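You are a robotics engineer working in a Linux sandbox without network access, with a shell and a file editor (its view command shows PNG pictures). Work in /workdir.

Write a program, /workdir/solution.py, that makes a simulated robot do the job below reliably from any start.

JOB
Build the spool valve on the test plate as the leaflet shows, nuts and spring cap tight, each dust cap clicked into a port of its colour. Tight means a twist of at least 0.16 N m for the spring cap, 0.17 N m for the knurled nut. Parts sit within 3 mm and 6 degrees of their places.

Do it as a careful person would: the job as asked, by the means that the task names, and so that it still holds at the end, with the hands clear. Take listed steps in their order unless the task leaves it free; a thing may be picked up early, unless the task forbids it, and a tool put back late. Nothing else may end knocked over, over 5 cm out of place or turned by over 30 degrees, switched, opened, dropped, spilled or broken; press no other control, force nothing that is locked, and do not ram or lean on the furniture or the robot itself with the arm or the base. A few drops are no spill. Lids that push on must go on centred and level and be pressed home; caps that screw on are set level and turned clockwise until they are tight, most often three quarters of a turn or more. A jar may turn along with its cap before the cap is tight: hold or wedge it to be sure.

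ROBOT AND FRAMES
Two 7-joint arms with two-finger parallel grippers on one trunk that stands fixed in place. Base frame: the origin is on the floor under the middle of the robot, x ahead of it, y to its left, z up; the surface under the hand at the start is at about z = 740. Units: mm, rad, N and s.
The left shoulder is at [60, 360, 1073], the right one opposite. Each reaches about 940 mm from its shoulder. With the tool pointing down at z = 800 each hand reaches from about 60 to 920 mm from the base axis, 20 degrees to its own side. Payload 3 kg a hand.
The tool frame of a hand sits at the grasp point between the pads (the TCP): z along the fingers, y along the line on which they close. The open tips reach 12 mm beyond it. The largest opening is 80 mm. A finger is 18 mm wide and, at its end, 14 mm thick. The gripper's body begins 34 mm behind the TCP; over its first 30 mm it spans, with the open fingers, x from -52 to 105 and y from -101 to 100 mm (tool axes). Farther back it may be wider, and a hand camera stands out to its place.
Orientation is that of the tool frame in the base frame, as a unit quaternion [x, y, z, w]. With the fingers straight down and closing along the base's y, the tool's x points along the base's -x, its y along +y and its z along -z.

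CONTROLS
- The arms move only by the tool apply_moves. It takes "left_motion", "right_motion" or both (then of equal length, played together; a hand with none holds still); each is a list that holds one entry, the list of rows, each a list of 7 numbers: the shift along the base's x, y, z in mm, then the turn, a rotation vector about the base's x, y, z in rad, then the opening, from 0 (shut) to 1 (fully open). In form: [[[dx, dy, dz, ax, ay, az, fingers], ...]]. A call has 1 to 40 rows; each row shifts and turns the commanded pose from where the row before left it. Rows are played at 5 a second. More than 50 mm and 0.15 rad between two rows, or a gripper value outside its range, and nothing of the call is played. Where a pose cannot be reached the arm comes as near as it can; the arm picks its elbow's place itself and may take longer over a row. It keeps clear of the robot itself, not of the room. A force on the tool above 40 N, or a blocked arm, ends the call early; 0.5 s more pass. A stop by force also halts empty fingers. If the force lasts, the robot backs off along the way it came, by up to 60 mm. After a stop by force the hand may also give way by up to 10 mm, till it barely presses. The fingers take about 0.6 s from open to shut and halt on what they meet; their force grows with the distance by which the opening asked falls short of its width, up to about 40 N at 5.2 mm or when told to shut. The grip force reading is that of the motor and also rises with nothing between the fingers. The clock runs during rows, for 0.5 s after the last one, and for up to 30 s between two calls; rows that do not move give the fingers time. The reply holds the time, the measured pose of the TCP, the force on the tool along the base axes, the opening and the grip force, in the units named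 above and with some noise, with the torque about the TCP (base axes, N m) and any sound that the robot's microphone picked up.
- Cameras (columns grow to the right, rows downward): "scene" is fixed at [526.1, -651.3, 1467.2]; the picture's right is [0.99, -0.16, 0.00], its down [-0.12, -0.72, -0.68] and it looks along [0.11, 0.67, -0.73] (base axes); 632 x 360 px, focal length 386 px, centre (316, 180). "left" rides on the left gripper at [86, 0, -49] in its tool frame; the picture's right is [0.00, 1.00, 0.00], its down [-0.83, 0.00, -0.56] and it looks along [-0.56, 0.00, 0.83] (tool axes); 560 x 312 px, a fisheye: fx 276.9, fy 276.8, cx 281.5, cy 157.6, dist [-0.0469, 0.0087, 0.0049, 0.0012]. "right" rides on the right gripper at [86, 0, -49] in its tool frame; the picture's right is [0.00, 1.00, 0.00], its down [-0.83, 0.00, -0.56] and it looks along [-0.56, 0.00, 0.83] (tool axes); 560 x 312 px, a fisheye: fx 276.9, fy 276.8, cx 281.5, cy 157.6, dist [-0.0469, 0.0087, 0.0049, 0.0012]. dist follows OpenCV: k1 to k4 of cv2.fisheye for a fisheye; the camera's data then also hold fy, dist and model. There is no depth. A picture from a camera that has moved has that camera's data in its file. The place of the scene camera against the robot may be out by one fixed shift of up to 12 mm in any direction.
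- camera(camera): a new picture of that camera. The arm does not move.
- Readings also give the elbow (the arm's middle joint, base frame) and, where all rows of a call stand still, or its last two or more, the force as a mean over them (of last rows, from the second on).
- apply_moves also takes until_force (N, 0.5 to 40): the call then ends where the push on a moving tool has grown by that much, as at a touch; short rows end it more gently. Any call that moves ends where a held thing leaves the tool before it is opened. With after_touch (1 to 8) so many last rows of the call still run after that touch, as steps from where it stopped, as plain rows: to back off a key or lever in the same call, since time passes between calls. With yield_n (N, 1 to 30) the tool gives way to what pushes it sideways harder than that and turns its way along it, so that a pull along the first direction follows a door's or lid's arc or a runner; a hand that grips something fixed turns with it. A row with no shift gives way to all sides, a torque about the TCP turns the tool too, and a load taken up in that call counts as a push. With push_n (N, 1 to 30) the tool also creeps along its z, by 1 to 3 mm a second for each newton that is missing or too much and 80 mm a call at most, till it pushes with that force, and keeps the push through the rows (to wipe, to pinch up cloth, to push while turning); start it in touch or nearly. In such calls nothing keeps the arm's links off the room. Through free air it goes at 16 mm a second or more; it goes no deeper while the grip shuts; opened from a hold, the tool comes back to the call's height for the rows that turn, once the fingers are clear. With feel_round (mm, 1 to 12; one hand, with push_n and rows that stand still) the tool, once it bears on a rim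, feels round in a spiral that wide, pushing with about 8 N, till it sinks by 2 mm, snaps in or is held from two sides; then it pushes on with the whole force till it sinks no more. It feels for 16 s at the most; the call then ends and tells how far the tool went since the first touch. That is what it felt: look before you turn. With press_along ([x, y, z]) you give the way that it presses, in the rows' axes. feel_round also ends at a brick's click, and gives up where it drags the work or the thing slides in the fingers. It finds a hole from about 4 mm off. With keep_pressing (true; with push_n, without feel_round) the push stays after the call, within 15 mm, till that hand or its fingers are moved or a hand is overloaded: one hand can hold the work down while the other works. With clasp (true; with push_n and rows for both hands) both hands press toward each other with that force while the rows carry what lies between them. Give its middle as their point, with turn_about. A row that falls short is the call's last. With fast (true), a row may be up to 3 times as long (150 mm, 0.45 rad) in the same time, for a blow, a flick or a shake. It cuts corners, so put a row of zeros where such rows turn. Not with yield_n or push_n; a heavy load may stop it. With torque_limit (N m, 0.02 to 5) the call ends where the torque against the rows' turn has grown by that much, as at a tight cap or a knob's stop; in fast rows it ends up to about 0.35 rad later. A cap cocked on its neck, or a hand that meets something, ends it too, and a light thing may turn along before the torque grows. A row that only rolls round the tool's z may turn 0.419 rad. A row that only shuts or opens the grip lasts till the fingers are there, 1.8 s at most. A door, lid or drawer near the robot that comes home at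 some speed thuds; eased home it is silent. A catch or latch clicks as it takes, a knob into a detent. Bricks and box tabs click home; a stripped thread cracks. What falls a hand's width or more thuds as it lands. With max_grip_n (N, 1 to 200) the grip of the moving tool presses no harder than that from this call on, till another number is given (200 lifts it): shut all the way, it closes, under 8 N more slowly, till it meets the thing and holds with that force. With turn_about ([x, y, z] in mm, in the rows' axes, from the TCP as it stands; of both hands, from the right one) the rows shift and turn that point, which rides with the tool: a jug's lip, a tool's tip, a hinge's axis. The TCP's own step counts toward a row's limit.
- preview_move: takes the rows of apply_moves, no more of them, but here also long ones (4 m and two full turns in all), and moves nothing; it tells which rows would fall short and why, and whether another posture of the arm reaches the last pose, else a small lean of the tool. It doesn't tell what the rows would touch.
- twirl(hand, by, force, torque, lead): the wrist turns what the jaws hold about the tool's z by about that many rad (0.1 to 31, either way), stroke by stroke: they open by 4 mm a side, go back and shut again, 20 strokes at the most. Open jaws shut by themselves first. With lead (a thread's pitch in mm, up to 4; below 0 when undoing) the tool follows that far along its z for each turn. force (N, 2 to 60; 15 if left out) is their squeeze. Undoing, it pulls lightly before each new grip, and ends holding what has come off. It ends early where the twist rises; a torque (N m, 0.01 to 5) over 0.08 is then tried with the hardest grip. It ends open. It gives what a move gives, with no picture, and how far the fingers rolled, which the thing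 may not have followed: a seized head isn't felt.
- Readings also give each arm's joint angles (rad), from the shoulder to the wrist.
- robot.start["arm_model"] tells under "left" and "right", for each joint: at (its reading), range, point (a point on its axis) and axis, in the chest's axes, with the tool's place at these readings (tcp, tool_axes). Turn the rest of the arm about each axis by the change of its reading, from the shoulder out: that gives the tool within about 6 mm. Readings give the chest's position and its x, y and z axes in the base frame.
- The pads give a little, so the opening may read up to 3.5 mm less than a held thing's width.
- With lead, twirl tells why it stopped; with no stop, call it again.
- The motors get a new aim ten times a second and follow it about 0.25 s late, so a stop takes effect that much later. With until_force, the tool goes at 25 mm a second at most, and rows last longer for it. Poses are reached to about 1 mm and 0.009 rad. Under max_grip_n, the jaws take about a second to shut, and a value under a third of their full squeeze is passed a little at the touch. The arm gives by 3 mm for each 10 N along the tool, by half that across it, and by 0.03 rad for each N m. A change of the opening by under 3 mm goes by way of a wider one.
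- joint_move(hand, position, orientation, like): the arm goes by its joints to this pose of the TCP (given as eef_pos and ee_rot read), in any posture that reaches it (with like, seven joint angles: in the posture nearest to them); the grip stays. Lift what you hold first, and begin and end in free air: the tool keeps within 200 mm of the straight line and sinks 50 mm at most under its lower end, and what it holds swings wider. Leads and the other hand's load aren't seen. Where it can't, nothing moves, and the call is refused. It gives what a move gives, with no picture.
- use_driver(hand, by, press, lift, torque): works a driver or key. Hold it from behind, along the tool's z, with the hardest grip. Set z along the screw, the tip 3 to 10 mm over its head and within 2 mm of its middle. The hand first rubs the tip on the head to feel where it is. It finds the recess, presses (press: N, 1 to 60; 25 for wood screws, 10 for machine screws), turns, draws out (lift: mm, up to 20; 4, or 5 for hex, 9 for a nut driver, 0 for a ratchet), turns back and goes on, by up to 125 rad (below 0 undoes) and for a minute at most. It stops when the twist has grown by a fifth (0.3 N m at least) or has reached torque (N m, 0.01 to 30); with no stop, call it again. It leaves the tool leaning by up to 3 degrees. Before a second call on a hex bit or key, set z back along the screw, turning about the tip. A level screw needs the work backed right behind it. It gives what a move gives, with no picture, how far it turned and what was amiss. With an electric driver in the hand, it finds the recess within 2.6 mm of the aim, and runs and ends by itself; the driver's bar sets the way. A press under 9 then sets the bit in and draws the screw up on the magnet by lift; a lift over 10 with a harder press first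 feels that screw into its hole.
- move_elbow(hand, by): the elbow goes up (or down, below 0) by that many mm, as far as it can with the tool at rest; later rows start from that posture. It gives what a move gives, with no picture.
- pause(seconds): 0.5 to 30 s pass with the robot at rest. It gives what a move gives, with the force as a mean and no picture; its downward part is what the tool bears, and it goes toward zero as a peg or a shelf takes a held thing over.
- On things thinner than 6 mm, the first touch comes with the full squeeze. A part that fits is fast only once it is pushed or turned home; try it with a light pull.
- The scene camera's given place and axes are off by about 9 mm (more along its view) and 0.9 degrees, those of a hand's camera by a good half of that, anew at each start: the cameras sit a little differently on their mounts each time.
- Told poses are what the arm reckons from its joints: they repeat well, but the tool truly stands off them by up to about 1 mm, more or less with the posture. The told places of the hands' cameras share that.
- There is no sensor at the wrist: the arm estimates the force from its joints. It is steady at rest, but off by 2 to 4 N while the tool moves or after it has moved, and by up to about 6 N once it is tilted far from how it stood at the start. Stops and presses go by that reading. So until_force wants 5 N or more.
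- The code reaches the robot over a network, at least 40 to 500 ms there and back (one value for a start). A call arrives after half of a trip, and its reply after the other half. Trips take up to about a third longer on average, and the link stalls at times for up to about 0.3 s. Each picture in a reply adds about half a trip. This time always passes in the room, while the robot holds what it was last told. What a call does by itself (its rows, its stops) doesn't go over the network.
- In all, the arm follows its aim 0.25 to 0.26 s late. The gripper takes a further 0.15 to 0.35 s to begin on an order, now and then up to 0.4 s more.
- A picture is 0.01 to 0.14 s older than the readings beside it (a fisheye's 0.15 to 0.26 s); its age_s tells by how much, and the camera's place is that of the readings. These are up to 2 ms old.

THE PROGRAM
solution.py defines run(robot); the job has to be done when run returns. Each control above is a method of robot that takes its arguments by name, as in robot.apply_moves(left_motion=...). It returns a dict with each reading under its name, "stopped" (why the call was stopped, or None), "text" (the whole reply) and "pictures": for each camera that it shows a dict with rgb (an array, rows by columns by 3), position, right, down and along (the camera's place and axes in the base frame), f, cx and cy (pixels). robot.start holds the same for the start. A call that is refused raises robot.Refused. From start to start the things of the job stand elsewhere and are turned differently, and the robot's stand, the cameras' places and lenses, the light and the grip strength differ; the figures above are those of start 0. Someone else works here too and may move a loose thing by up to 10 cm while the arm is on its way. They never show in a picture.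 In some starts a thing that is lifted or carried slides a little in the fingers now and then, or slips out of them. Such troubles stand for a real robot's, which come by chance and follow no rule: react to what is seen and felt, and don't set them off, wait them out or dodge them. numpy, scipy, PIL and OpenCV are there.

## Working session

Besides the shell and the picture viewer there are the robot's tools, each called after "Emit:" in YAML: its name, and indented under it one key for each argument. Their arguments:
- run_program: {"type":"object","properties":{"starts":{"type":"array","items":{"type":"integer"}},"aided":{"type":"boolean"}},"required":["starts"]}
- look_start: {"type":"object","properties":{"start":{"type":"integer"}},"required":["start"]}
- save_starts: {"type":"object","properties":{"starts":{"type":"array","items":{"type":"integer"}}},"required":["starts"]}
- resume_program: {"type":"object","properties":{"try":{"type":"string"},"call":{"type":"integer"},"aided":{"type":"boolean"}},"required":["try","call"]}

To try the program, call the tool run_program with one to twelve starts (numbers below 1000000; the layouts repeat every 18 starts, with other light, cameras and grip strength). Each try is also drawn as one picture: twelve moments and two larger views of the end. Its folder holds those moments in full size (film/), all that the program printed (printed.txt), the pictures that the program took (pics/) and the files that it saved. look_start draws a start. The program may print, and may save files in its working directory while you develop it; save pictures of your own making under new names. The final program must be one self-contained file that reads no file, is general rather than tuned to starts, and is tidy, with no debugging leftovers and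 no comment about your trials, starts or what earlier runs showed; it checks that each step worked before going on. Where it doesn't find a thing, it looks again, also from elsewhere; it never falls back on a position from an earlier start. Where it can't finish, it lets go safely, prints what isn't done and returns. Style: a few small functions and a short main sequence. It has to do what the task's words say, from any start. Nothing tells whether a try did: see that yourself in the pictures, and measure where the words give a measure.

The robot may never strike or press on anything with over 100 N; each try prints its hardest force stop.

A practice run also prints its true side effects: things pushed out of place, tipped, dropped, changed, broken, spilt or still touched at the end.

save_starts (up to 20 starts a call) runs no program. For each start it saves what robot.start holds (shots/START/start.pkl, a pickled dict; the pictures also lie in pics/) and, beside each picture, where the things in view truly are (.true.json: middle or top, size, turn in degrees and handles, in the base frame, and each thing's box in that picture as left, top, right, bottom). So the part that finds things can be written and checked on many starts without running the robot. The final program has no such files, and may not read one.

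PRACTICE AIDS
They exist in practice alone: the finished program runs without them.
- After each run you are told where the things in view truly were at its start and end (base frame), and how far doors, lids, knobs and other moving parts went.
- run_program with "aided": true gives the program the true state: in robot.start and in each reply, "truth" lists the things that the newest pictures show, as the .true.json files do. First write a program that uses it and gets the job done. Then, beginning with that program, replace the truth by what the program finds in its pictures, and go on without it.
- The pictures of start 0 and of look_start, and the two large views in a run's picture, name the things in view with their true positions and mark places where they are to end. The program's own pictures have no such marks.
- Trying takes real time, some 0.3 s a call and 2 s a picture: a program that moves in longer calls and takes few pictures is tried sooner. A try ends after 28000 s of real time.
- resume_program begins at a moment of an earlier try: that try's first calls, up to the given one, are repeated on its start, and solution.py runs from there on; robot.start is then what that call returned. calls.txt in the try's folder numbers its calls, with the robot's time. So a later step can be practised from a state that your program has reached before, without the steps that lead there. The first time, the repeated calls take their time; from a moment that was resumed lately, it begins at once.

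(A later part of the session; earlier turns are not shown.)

Emit:
run_program:
  starts: [224,225,226,227,228,229,230,231,232,233,234,235]

```text
start 224: the program ran to its end; ended at 1363 s after 690 calls; force stops 0; side effects: none; picture: runs/039_start224/film.png
truly, at the start (base frame, mm): valve body middle [814.0, 353.0, 779.0], turned 142.0 degrees; bronze sleeve middle [552.0, 366.0, 784.0], turned -111.0 degrees; passed spool middle [629.0, 410.0, 790.0], turned -127.0 degrees; spring seat middle [548.0, 112.0, 750.0], turned -107.0 degrees; coil spring middle [578.0, 257.0, 753.0], turned -170.0 degrees; spring cap middle [806.0, 139.0, 775.0], turned -130.0 degrees; knurled nut middle [500.0, -164.0, 748.0], turned 103.0 degrees; knurled nut middle [759.0, -154.0, 748.0], turned -51.0 degrees; red dust cap middle [640.0, -225.0, 751.0], turned 171.0 degrees; yellow dust cap middle [837.0, -28.0, 751.0], turned -18.0 degrees; yellow dust cap middle [545.0, -186.0, 751.0], turned -71.0 degrees; green dust cap middle [700.0, -70.0, 751.0], turned 71.0 degrees; plug holder middle [611.0, -105.0, 750.0], turned -90.0 degrees
truly, at the end (base frame, mm): valve body middle [702.0, 170.0, 804.0], turned 90.0 degrees; spring cap middle [702.0, 170.0, 868.0], turned -130.0 degrees; knurled nut middle [701.0, 228.0, 783.0], turned -125.0 degrees; knurled nut middle [701.0, 112.0, 783.0], turned -38.0 degrees; red dust cap middle [631.0, 245.0, 767.0], turned -167.0 degrees; yellow dust cap middle [631.0, 145.0, 767.0], turned 5.0 degrees; yellow dust cap middle [631.0, 195.0, 767.0], turned -122.0 degrees; green dust cap middle [631.0, 95.0, 767.0], turned 79.0 degrees
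Mishap: the fingers did not shut on the spring.
The valve is built.

start 225: the program ran to its end; ended at 1434 s after 652 calls; force stops 0; side effects: none; picture: runs/039_start225/film.png
truly, at the start (base frame, mm): valve body middle [577.0, 411.0, 779.0], turned 8.0 degrees; bronze sleeve middle [693.0, 350.0, 784.0], turned 54.0 degrees; passed spool middle [492.0, 282.0, 790.0], turned -123.0 degrees; spring seat middle [708.0, -144.0, 750.0], turned -117.0 degrees; coil spring middle [581.0, 228.0, 753.0], turned 93.0 degrees; spring cap middle [356.0, -233.0, 775.0], turned -7.0 degrees; knurled nut middle [742.0, 0.0, 748.0], turned -37.0 degrees; knurled nut middle [495.0, -331.0, 748.0], turned 91.0 degrees; red dust cap middle [465.0, -237.0, 751.0], turned -74.0 degrees; yellow dust cap middle [537.0, 135.0, 751.0], turned 167.0 degrees; yellow dust cap middle [637.0, -362.0, 751.0], turned 37.0 degrees; green dust cap middle [732.0, 60.0, 751.0], turned -123.0 degrees; plug holder middle [561.0, -255.0, 750.0], turned -90.0 degrees
truly, at the end (base frame, mm): valve body middle [651.0, 21.0, 804.0], turned -90.0 degrees; spring cap middle [651.0, 21.0, 868.0], turned 0.0 degrees; knurled nut middle [651.0, -38.0, 783.0], turned -81.0 degrees; knurled nut middle [651.0, 78.0, 783.0], turned 161.0 degrees; red dust cap middle [581.0, 95.0, 767.0], turned -43.0 degrees; yellow dust cap middle [581.0, -5.0, 767.0], turned 85.0 degrees; yellow dust cap middle [581.0, 45.0, 767.0], turned 118.0 degrees; green dust cap middle [581.0, -55.0, 767.0], turned -6.0 degrees; plug holder middle [561.0, -255.0, 750.0], turned -90.0 degrees
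Mishap: the fingers did not shut on the yellow.
The valve is built.

start 226: the program ran to its end; ended at 1242 s after 657 calls; force stops 0; side effects: none; picture: runs/039_start226/film.png
truly, at the start (base frame, mm): valve body middle [797.0, 244.0, 779.0], turned 172.0 degrees; bronze sleeve middle [616.0, 326.0, 784.0], turned 106.0 degrees; passed spool middle [552.0, 266.0, 790.0], turned -111.0 degrees; spring seat middle [599.0, 175.0, 750.0], turned -99.0 degrees; coil spring middle [801.0, 343.0, 753.0], turned 126.0 degrees; spring cap middle [761.0, 126.0, 775.0], turned 128.0 degrees; knurled nut middle [424.0, -191.0, 748.0], turned -66.0 degrees; knurled nut middle [475.0, -114.0, 748.0], turned -16.0 degrees; red dust cap middle [741.0, -195.0, 751.0], turned 179.0 degrees; yellow dust cap middle [719.0, -158.0, 751.0], turned 82.0 degrees; yellow dust cap middle [755.0, -132.0, 751.0], turned 9.0 degrees; green dust cap middle [557.0, 25.0, 751.0], turned 155.0 degrees; plug holder middle [611.0, -255.0, 750.0], turned -90.0 degrees
truly, at the end (base frame, mm): valve body middle [701.0, 21.0, 804.0], turned 90.0 degrees; spring cap middle [701.0, 21.0, 868.0], turned 136.0 degrees; knurled nut middle [701.0, 78.0, 783.0], turned -65.0 degrees; knurled nut middle [701.0, -38.0, 783.0], turned -24.0 degrees; red dust cap middle [631.0, 95.0, 767.0], turned 171.0 degrees; yellow dust cap middle [631.0, 45.0, 767.0], turned 110.0 degrees; yellow dust cap middle [631.0, -5.0, 767.0], turned 2.0 degrees; green dust cap middle [631.0, -55.0, 767.0], turned -160.0 degrees; plug holder middle [611.0, -255.0, 750.0], turned -90.0 degrees
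Mishap: the right arm did not get to [630.  46. 806.]: stopped in row 10 (right hand): the held thing left the tool; the commanded pose is now the measured one.
The valve is built.

start 227: the program ran to its end; ended at 1260 s after 646 calls; force stops 0; side effects: none; picture: runs/039_start227/film.png
truly, at the start (base frame, mm): valve body middle [594.0, 146.0, 779.0], turned 40.0 degrees; bronze sleeve middle [567.0, 422.0, 784.0], turned 106.0 degrees; passed spool middle [529.0, 271.0, 790.0], turned -122.0 degrees; spring seat middle [734.0, -68.0, 750.0], turned -66.0 degrees; coil spring middle [616.0, 297.0, 753.0], turned 157.0 degrees; spring cap middle [389.0, -311.0, 775.0], turned 82.0 degrees; knurled nut middle [472.0, 29.0, 748.0], turned 165.0 degrees; knurled nut middle [726.0, -136.0, 748.0], turned -62.0 degrees; red dust cap middle [519.0, -170.0, 751.0], turned 146.0 degrees; yellow dust cap middle [494.0, -108.0, 751.0], turned 100.0 degrees; yellow dust cap middle [626.0, -359.0, 751.0], turned -136.0 degrees; green dust cap middle [729.0, -181.0, 751.0], turned 178.0 degrees; plug holder middle [561.0, -305.0, 750.0], turned -90.0 degrees
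truly, at the end (base frame, mm): valve body middle [651.0, -30.0, 804.0], turned 90.0 degrees; bronze sleeve middle [651.0, -30.0, 809.0], turned 69.0 degrees; spring seat middle [651.0, -30.0, 868.0], turned 26.0 degrees; coil spring middle [651.0, -29.0, 883.0], turned 135.0 degrees; spring cap middle [651.0, -30.0, 868.0], turned 105.0 degrees; knurled nut middle [651.0, -88.0, 783.0], turned 149.0 degrees; knurled nut middle [651.0, 28.0, 783.0], turned -109.0 degrees; red dust cap middle [581.0, 45.0, 767.0], turned 146.0 degrees; yellow dust cap middle [581.0, -5.0, 767.0], turned 130.0 degrees; yellow dust cap middle [581.0, -55.0, 767.0], turned -107.0 degrees; green dust cap middle [581.0, -105.0, 767.0], turned -175.0 degrees; plug holder middle [561.0, -305.0, 750.0], turned -90.0 degrees
Mishap: the seat has slipped.
The valve is built.

start 228: the program ran to its end; ended at 1799 s after 874 calls; force stops 0; side effects: none; picture: runs/039_start228/film.png
truly, at the start (base frame, mm): valve body middle [735.0, 199.0, 779.0], turned 121.0 degrees; bronze sleeve middle [794.0, 5.0, 784.0], turned 21.0 degrees; passed spool middle [633.0, 293.0, 790.0], turned -121.0 degrees; spring seat middle [518.0, -193.0, 750.0], turned -44.0 degrees; coil spring middle [425.0, 192.0, 753.0], turned -135.0 degrees; spring cap middle [751.0, -283.0, 775.0], turned 152.0 degrees; knurled nut middle [570.0, -91.0, 748.0], turned 14.0 degrees; knurled nut middle [800.0, -45.0, 748.0], turned 177.0 degrees; red dust cap middle [659.0, -414.0, 751.0], turned -108.0 degrees; yellow dust cap middle [669.0, -195.0, 760.0], turned -156.0 degrees; yellow dust cap middle [564.0, -473.0, 751.0], turned -86.0 degrees; green dust cap middle [824.0, -148.0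, 751.0], turned 173.0 degrees; plug holder middle [611.0, -355.0, 750.0], turned -90.0 degrees
truly, at the end (base frame, mm): valve body middle [701.0, -80.0, 804.0], turned 90.0 degrees; bronze sleeve middle [701.0, -80.0, 809.0], turned -48.0 degrees; spring seat middle [701.0, -80.0, 868.0], turned -37.0 degrees; coil spring middle [701.0, -79.0, 883.0], turned -127.0 degrees; spring cap middle [701.0, -80.0, 868.0], turned 175.0 degrees; knurled nut middle [701.0, -22.0, 783.0], turned 88.0 degrees; knurled nut middle [701.0, -138.0, 783.0], turned 105.0 degrees; red dust cap middle [631.0, -5.0, 767.0], turned -14.0 degrees; yellow dust cap middle [631.0, -55.0, 767.0], turned -117.0 degrees; yellow dust cap middle [631.0, -105.0, 767.0], turned -70.0 degrees; green dust cap middle [631.0, -155.0, 767.0], turned 165.0 degrees; plug holder middle [611.0, -355.0, 750.0], turned -90.0 degrees
Mishap: the right arm did not get to [701. -79. 945.]: stopped in row 10 (right hand): the held thing left the tool; the commanded pose is now the measured one.
Mishap: the fingers did not shut on the spring.
The valve is built.

start 229: the program ran to its end; ended at 1940 s after 961 calls; force stops 0; side effects: none; picture: runs/039_start229/film.png
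truly, at the start (base frame, mm): valve body middle [629.0, 11.0, 779.0], turned -89.0 degrees; bronze sleeve middle [723.0, 96.0, 784.0], turned -31.0 degrees; passed spool middle [759.0, 242.0, 790.0], turned -96.0 degrees; spring seat middle [870.0, 271.0, 750.0], turned 127.0 degrees; coil spring middle [675.0, 216.0, 753.0], turned -79.0 degrees; spring cap middle [864.0, -237.0, 775.0], turned 61.0 degrees; knurled nut middle [571.0, -176.0, 748.0], turned 107.0 degrees; knurled nut middle [844.0, -112.0, 748.0], turned 45.0 degrees; red dust cap middle [592.0, -459.0, 751.0], turned -121.0 degrees; yellow dust cap middle [766.0, -233.0, 750.0], turned 139.0 degrees; yellow dust cap middle [561.0, -259.0, 751.0], turned 105.0 degrees; green dust cap middle [805.0, -167.0, 751.0], turned -28.0 degrees; plug holder middle [714.0, -359.0, 750.0], turned -118.0 degrees
truly, at the end (base frame, mm): valve body middle [752.0, -80.0, 804.0], turned -90.0 degrees; bronze sleeve middle [751.0, -80.0, 809.0], turned -19.0 degrees; passed spool middle [751.0, -80.0, 815.0], turned -103.0 degrees; spring seat middle [752.0, -80.0, 868.0], turned 83.0 degrees; coil spring middle [751.0, -80.0, 883.0], turned -63.0 degrees; spring cap middle [752.0, -80.0, 868.0], turned 136.0 degrees; knurled nut middle [751.0, -138.0, 783.0], turned -45.0 degrees; knurled nut middle [751.0, -22.0, 783.0], turned 79.0 degrees; red dust cap middle [681.0, -5.0, 767.0], turned -69.0 degrees; yellow dust cap middle [681.0, -105.0, 767.0], turned -124.0 degrees; yellow dust cap middle [681.0, -55.0, 767.0], turned 164.0 degrees; green dust cap middle [681.0, -155.0, 767.0], turned 54.0 degrees; plug holder middle [714.0, -359.0, 750.0], turned -118.0 degrees
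Mishap: the right arm did not get to [751. -80. 859.]: stopped in row 8 (right hand): the held thing left the tool; the commanded pose is now the measured one.
Mishap: the cap is not where it was.
The valve is built.

start 230: the program ran to its end; ended at 1380 s after 634 calls; force stops 0; side effects: none; picture: runs/039_start230/film.png
truly, at the start (base frame, mm): valve body middle [734.0, 106.0, 779.0], turned -177.0 degrees; bronze sleeve middle [747.0, 33.0, 784.0], turned 158.0 degrees; passed spool middle [561.0, 153.0, 790.0], turned -109.0 degrees; spring seat middle [630.0, 179.0, 750.0], turned 6.0 degrees; coil spring middle [414.0, 26.0, 753.0], turned 137.0 degrees; spring cap middle [694.0, -247.0, 775.0], turned 18.0 degrees; knurled nut middle [484.0, -381.0, 748.0], turned -48.0 degrees; knurled nut middle [528.0, -169.0, 748.0], turned -52.0 degrees; red dust cap middle [672.0, -332.0, 751.0], turned -7.0 degrees; yellow dust cap middle [760.0, -135.0, 751.0], turned 89.0 degrees; yellow dust cap middle [569.0, -409.0, 751.0], turned 35.0 degrees; green dust cap middle [545.0, -223.0, 751.0], turned 69.0 degrees; plug holder middle [580.0, -327.0, 750.0], turned -73.0 degrees
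truly, at the end (base frame, mm): valve body middle [651.0, -80.0, 804.0], turned 90.0 degrees; bronze sleeve middle [651.0, -80.0, 809.0], turned 129.0 degrees; spring seat middle [651.0, -80.0, 868.0], turned -9.0 degrees; coil spring middle [650.0, -80.0, 883.0], turned 122.0 degrees; spring cap middle [651.0, -80.0, 868.0], turned 42.0 degrees; knurled nut middle [651.0, -138.0, 783.0], turned 180.0 degrees; knurled nut middle [651.0, -22.0, 783.0], turned 22.0 degrees; red dust cap middle [581.0, -5.0, 767.0], turned 37.0 degrees; yellow dust cap middle [581.0, -55.0, 767.0], turned -30.0 degrees; yellow dust cap middle [581.0, -105.0, 767.0], turned 170.0 degrees; green dust cap middle [581.0, -155.0, 767.0], turned 54.0 degrees; plug holder middle [580.0, -328.0, 750.0], turned -73.0 degrees
The valve is built.

start 231: the program ran to its end; ended at 1365 s after 650 calls; force stops 0; side effects: none; picture: runs/039_start231/film.png
truly, at the start (base frame, mm): valve body middle [854.0, -3.0, 779.0], turned -54.0 degrees; bronze sleeve middle [560.0, 143.0, 784.0], turned 58.0 degrees; passed spool middle [691.0, 135.0, 790.0], turned -105.0 degrees; spring seat middle [824.0, 175.0, 750.0], turned 129.0 degrees; coil spring middle [642.0, 71.0, 753.0], turned 10.0 degrees; spring cap middle [855.0, -279.0, 775.0], turned 8.0 degrees; knurled nut middle [598.0, -337.0, 748.0], turned 177.0 degrees; knurled nut middle [662.0, -215.0, 748.0], turned -136.0 degrees; red dust cap middle [685.0, -262.0, 751.0], turned 26.0 degrees; yellow dust cap middle [845.0, -156.0, 751.0], turned 121.0 degrees; yellow dust cap middle [576.0, -282.0, 751.0], turned 44.0 degrees; green dust cap middle [640.0, -40.0, 751.0], turned 39.0 degrees; plug holder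 middle [715.0, -378.0, 750.0], turned -91.0 degrees
truly, at the end (base frame, mm): valve body middle [751.0, -79.0, 804.0], turned -90.0 degrees; bronze sleeve middle [751.0, -79.0, 809.0], turned 27.0 degrees; passed spool middle [751.0, -79.0, 815.0], turned -97.0 degrees; spring seat middle [751.0, -79.0, 868.0], turned 129.0 degrees; spring cap middle [751.0, -79.0, 868.0], turned 45.0 degrees; knurled nut middle [751.0, -138.0, 783.0], turned 15.0 degrees; knurled nut middle [751.0, -22.0, 783.0], turned -143.0 degrees; red dust cap middle [681.0, -5.0, 767.0], turned 3.0 degrees; yellow dust cap middle [681.0, -105.0, 767.0], turned 97.0 degrees; yellow dust cap middle [681.0, -55.0, 767.0], turned 111.0 degrees; green dust cap middle [681.0, -155.0, 767.0], turned 98.0 degrees; plug holder middle [715.0, -378.0, 750.0], turned -91.0 degrees
The valve is built.

start 232: the program ran to its end; ended at 1227 s after 605 calls; force stops 0; side effects: none; picture: runs/039_start232/film.png
truly, at the start (base frame, mm): valve body middle [652.0, 368.0, 779.0], turned 26.0 degrees; bronze sleeve middle [562.0, 202.0, 784.0], turned 142.0 degrees; passed spool middle [722.0, 244.0, 790.0], turned -109.0 degrees; spring seat middle [695.0, 190.0, 750.0], turned -87.0 degrees; coil spring middle [540.0, 84.0, 753.0], turned -63.0 degrees; spring cap middle [455.0, -350.0, 775.0], turned -20.0 degrees; knurled nut middle [553.0, -205.0, 748.0], turned -99.0 degrees; knurled nut middle [577.0, -30.0, 748.0], turned 5.0 degrees; red dust cap middle [676.0, -189.0, 751.0], turned -67.0 degrees; yellow dust cap middle [834.0, -271.0, 751.0], turned -79.0 degrees; yellow dust cap middle [834.0, -200.0, 751.0], turned 36.0 degrees; green dust cap middle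 [618.0, -460.0, 751.0], turned 103.0 degrees; plug holder middle [611.0, -305.0, 750.0], turned -90.0 degrees
truly, at the end (base frame, mm): valve body middle [701.0, -29.0, 804.0], turned -90.0 degrees; bronze sleeve middle [701.0, -29.0, 809.0], turned 130.0 degrees; spring seat middle [701.0, -29.0, 868.0], turned -103.0 degrees; coil spring middle [701.0, -29.0, 883.0], turned -62.0 degrees; spring cap middle [701.0, -29.0, 868.0], turned 10.0 degrees; knurled nut middle [701.0, 28.0, 783.0], turned -21.0 degrees; knurled nut middle [701.0, -88.0, 783.0], turned -97.0 degrees; red dust cap middle [631.0, 45.0, 767.0], turned -52.0 degrees; yellow dust cap middle [631.0, -5.0, 767.0], turned -88.0 degrees; yellow dust cap middle [631.0, -55.0, 767.0], turned 81.0 degrees; green dust cap middle [631.0, -105.0, 767.0], turned 126.0 degrees; plug holder middle [611.0, -305.0, 750.0], turned -90.0 degrees
The valve is built.

start 233: the program ran to its end; ended at 1363 s after 572 calls; force stops 0; side effects: none; picture: runs/039_start233/film.png
truly, at the start (base frame, mm): valve body middle [686.0, 178.0, 779.0], turned -8.0 degrees; bronze sleeve middle [436.0, -66.0, 784.0], turned -167.0 degrees; passed spool middle [674.0, 275.0, 790.0], turned -89.0 degrees; spring seat middle [493.0, 0.0, 750.0], turned 95.0 degrees; coil spring middle [580.0, 214.0, 753.0], turned -50.0 degrees; spring cap middle [500.0, -120.0, 775.0], turned -9.0 degrees; knurled nut middle [380.0, -126.0, 748.0], turned -73.0 degrees; knurled nut middle [531.0, -227.0, 748.0], turned -90.0 degrees; red dust cap middle [775.0, -287.0, 751.0], turned -119.0 degrees; yellow dust cap middle [703.0, -127.0, 751.0], turned -179.0 degrees; yellow dust cap middle [715.0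, -219.0, 751.0], turned 138.0 degrees; green dust cap middle [656.0, -403.0, 751.0], turned -78.0 degrees; plug holder middle [561.0, -355.0, 750.0], turned -90.0 degrees; leaflet middle [919.0, -6.0, 873.0], turned -88.0 degrees
truly, at the end (base frame, mm): valve body middle [651.0, -80.0, 804.0], turned 89.0 degrees; bronze sleeve middle [651.0, -80.0, 809.0], turned -176.0 degrees; spring seat middle [651.0, -80.0, 868.0], turned 126.0 degrees; coil spring middle [651.0, -79.0, 883.0], turned -64.0 degrees; spring cap middle [651.0, -80.0, 868.0], turned -8.0 degrees; knurled nut middle [651.0, -22.0, 783.0], turned -46.0 degrees; knurled nut middle [651.0, -138.0, 783.0], turned 75.0 degrees; red dust cap middle [581.0, -5.0, 767.0], turned -80.0 degrees; yellow dust cap middle [581.0, -105.0, 767.0], turned 76.0 degrees; yellow dust cap middle [581.0, -55.0, 767.0], turned -102.0 degrees; green dust cap middle [581.0, -155.0, 767.0], turned -41.0 degrees; plug holder middle [561.0, -355.0, 750.0], turned -90.0 degrees
The valve is built.

start 234: the program ran to its end; ended at 1263 s after 589 calls; force stops 0; side effects: none; picture: runs/039_start234/film.png
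truly, at the start (base frame, mm): valve body middle [733.0, 188.0, 779.0], turned 119.0 degrees; bronze sleeve middle [547.0, 187.0, 784.0], turned 90.0 degrees; passed spool middle [635.0, 191.0, 790.0], turned -74.0 degrees; spring seat middle [765.0, 2.0, 750.0], turned 171.0 degrees; coil spring middle [463.0, -40.0, 753.0], turned -114.0 degrees; spring cap middle [717.0, -289.0, 775.0], turned -52.0 degrees; knurled nut middle [647.0, -223.0, 748.0], turned 160.0 degrees; knurled nut middle [461.0, -223.0, 748.0], turned 9.0 degrees; red dust cap middle [686.0, -380.0, 751.0], turned -99.0 degrees; yellow dust cap middle [724.0, -87.0, 751.0], turned -162.0 degrees; yellow dust cap middle [728.0, -226.0, 751.0], turned 34.0 degrees; green dust cap middle [649.0, -286.0, 751.0], turned -171.0 degrees; plug holder middle [561.0, -305.0, 750.0], turned -90.0 degrees; leaflet middle [934.0, 65.0, 873.0], turned -80.0 degrees
truly, at the end (base frame, mm): valve body middle [651.0, -29.0, 804.0], turned 90.0 degrees; bronze sleeve middle [651.0, -29.0, 809.0], turned 69.0 degrees; passed spool middle [651.0, -29.0, 815.0], turned -89.0 degrees; spring seat middle [651.0, -29.0, 868.0], turned -83.0 degrees; coil spring middle [651.0, -29.0, 883.0], turned -120.0 degrees; spring cap middle [651.0, -29.0, 868.0], turned -30.0 degrees; knurled nut middle [651.0, 28.0, 783.0], turned 148.0 degrees; knurled nut middle [651.0, -88.0, 783.0], turned -126.0 degrees; red dust cap middle [581.0, 45.0, 767.0], turned -54.0 degrees; yellow dust cap middle [581.0, -55.0, 767.0], turned 120.0 degrees; yellow dust cap middle [581.0, -5.0, 767.0], turned 93.0 degrees; green dust cap middle [581.0, -105.0, 767.0], turned -148.0 degrees; plug holder middle [561.0, -305.0, 750.0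], turned -90.0 degrees
The valve is built.

start 235: the program ran to its end; ended at 1805 s after 877 calls; force stops 1, the hardest at 40 N; side effects: none; picture: runs/039_start235/film.png
truly, at the start (base frame, mm): valve body middle [741.0, 303.0, 779.0], turned -55.0 degrees; bronze sleeve middle [681.0, 172.0, 784.0], turned 171.0 degrees; passed spool middle [487.0, 309.0, 790.0], turned -115.0 degrees; spring seat middle [773.0, 137.0, 750.0], turned -170.0 degrees; coil spring middle [557.0, 359.0, 753.0], turned -40.0 degrees; spring cap middle [703.0, -149.0, 775.0], turned -166.0 degrees; knurled nut middle [752.0, -22.0, 748.0], turned -160.0 degrees; knurled nut middle [387.0, -133.0, 748.0], turned -140.0 degrees; red dust cap middle [631.0, -336.0, 751.0], turned -180.0 degrees; yellow dust cap middle [462.0, 113.0, 751.0], turned -88.0 degrees; yellow dust cap middle [733.0, -297.0, 751.0], turned -90.0 degrees; green dust cap middle [590.0, -127.0, 751.0], turned -81.0 degrees; plug holder middle [561.0, -255.0, 750.0], turned -90.0 degrees; leaflet middle [919.0, -51.0, 873.0], turned -88.0 degrees
truly, at the end (base frame, mm): valve body middle [652.0, 20.0, 804.0], turned -90.0 degrees; spring cap middle [652.0, 20.0, 868.0], turned -149.0 degrees; knurled nut middle [651.0, 78.0, 783.0], turned -104.0 degrees; knurled nut middle [651.0, -38.0, 783.0], turned 49.0 degrees; red dust cap middle [581.0, 95.0, 767.0], turned -112.0 degrees; yellow dust cap middle [581.0, 45.0, 767.0], turned -50.0 degrees; yellow dust cap middle [581.0, -5.0, 767.0], turned -83.0 degrees; green dust cap middle [581.0, -55.0, 767.0], turned -74.0 degrees; plug holder middle [561.0, -255.0, 750.0], turned -90.0 degrees
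Mishap: the left arm did not get to [651.  20. 859.]: stopped in row 12 (left hand): the held thing left the tool; the commanded pose is now the measured one.
Mishap: the right arm did not get to [582.  -4. 789.]: stopped in row 2 (right hand): the force on the tool passed its limit at 40 N (the readings are from after the stop); the commanded pose is now the measured one.
The valve is built.
```

```bash
cd /workdir && ls runs/039_start235 && ls runs/039_start235/film && for s in 224 226 228 229 235; do echo == $s; cat runs/039_start$s/printed.txt; done; grep -n -i "thud\|crack\|force on the tool passed" runs/039_start*/calls.txt | cut -c1-260 | head -30
```

```text
calls.txt
film
film.png
pics
printed.txt
solution.py
00_0s.png
01_33s.png
02_83s.png
03_152s.png
04_241s.png
05_368s.png
06_612s.png
07_856s.png
08_1073s.png
09_1267s.png
10_1597s.png
11_1805s.png
== 224
Mishap: the fingers did not shut on the spring.
The valve is built.
== 226
Mishap: the right arm did not get to [630.  46. 806.]: stopped in row 10 (right hand): the held thing left the tool; the commanded pose is now the measured one.
The valve is built.
== 228
Mishap: the right arm did not get to [701. -79. 945.]: stopped in row 10 (right hand): the held thing left the tool; the commanded pose is now the measured one.
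Mishap: the fingers did not shut on the spring.
The valve is built.
== 229
Mishap: the right arm did not get to [751. -80. 859.]: stopped in row 8 (right hand): the held thing left the tool; the commanded pose is now the measured one.
Mishap: the cap is not where it was.
The valve is built.
== 235
Mishap: the left arm did not get to [651.  20. 859.]: stopped in row 12 (left hand): the held thing left the tool; the commanded pose is now the measured one.
Mishap: the right arm did not get to [582.  -4. 789.]: stopped in row 2 (right hand): the force on the tool passed its limit at 40 N (the readings are from after the stop); the commanded pose is now the measured one.
The valve is built.
```

View /workdir/runs/039_start235/film.png

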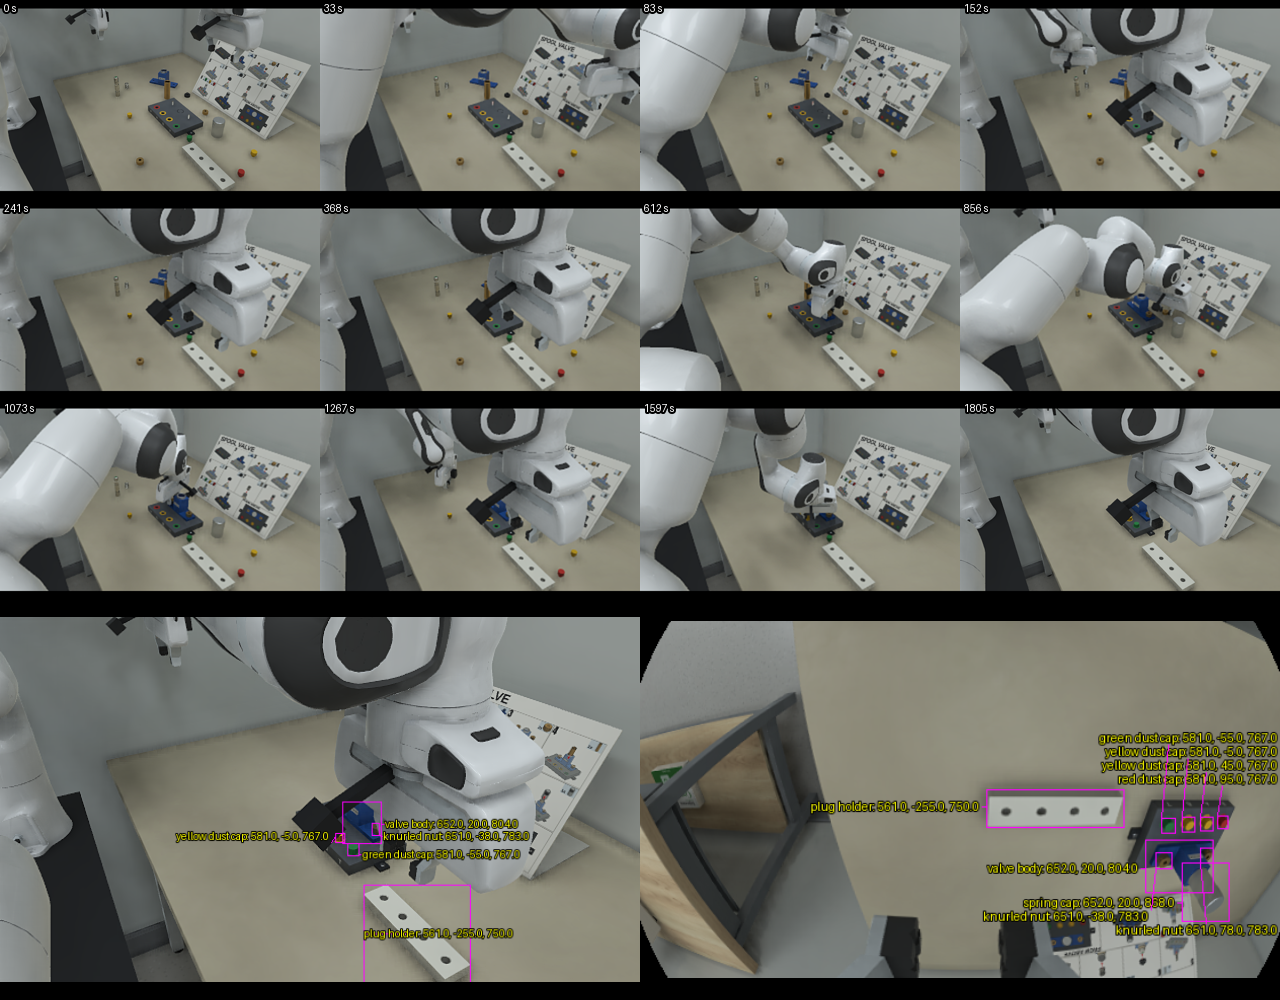

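View /workdir/runs/039_start229/film.png

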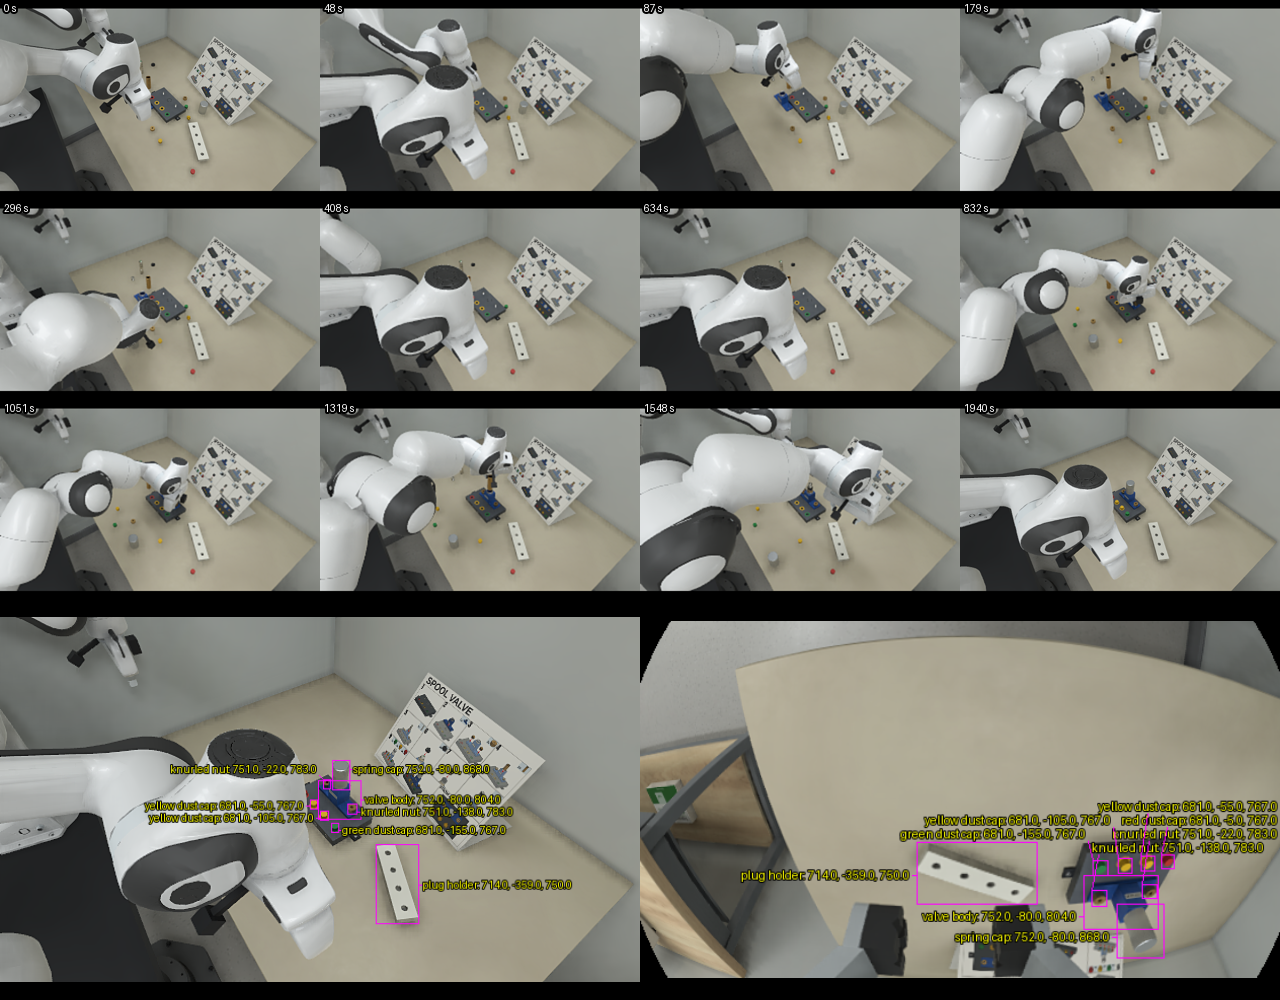

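View /workdir/runs/039_start228/film.png

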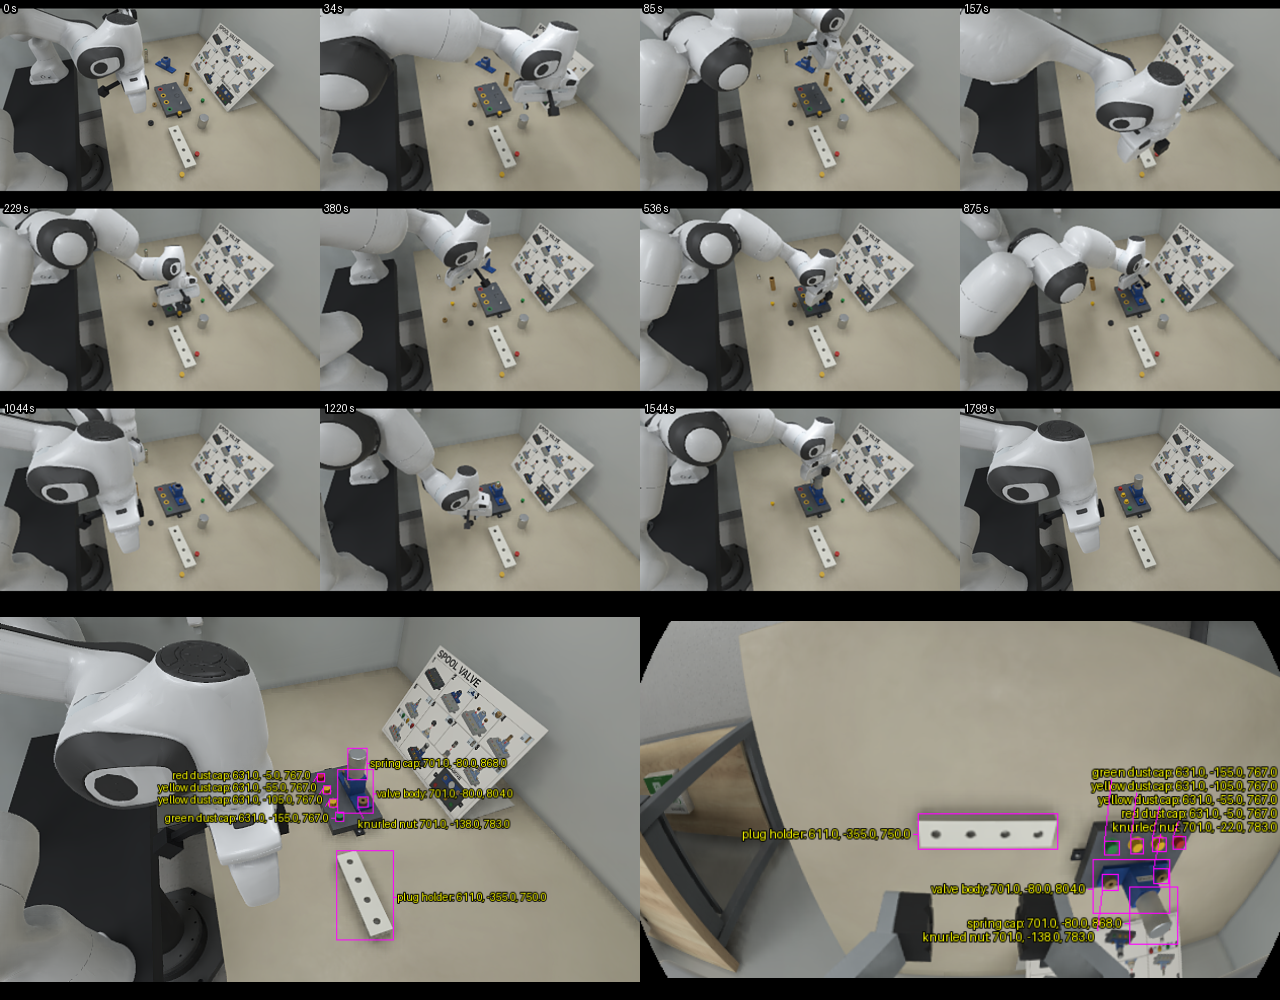

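```bash
cd /workdir && sed -n 1,6p runs/039_start235/calls.txt | cut -c1-300; echo ...; grep -n "left the tool\|passed its limit" runs/039_start*/calls.txt | cut -c1-300; ls runs/039_start235/pics | tail -5; ls runs/039_start235/pics | wc -l; grep -c twirl runs/039_start*/calls.txt
```

```text
1 1.4 s apply_moves
2 2.2 s apply_moves
3 4.1 s apply_moves
4 5.4 s pause
5 5.6 s camera
6 6.9 s pause
...
915_right.png
923_right.json
923_right.png
935_right.json
935_right.png
246
runs/039_start224/calls.txt:2
runs/039_start225/calls.txt:2
runs/039_start226/calls.txt:2
runs/039_start227/calls.txt:2
runs/039_start228/calls.txt:2
runs/039_start229/calls.txt:2
runs/039_start230/calls.txt:2
runs/039_start231/calls.txt:2
runs/039_start232/calls.txt:2
runs/039_start233/calls.txt:2
runs/039_start234/calls.txt:2
runs/039_start235/calls.txt:2
```

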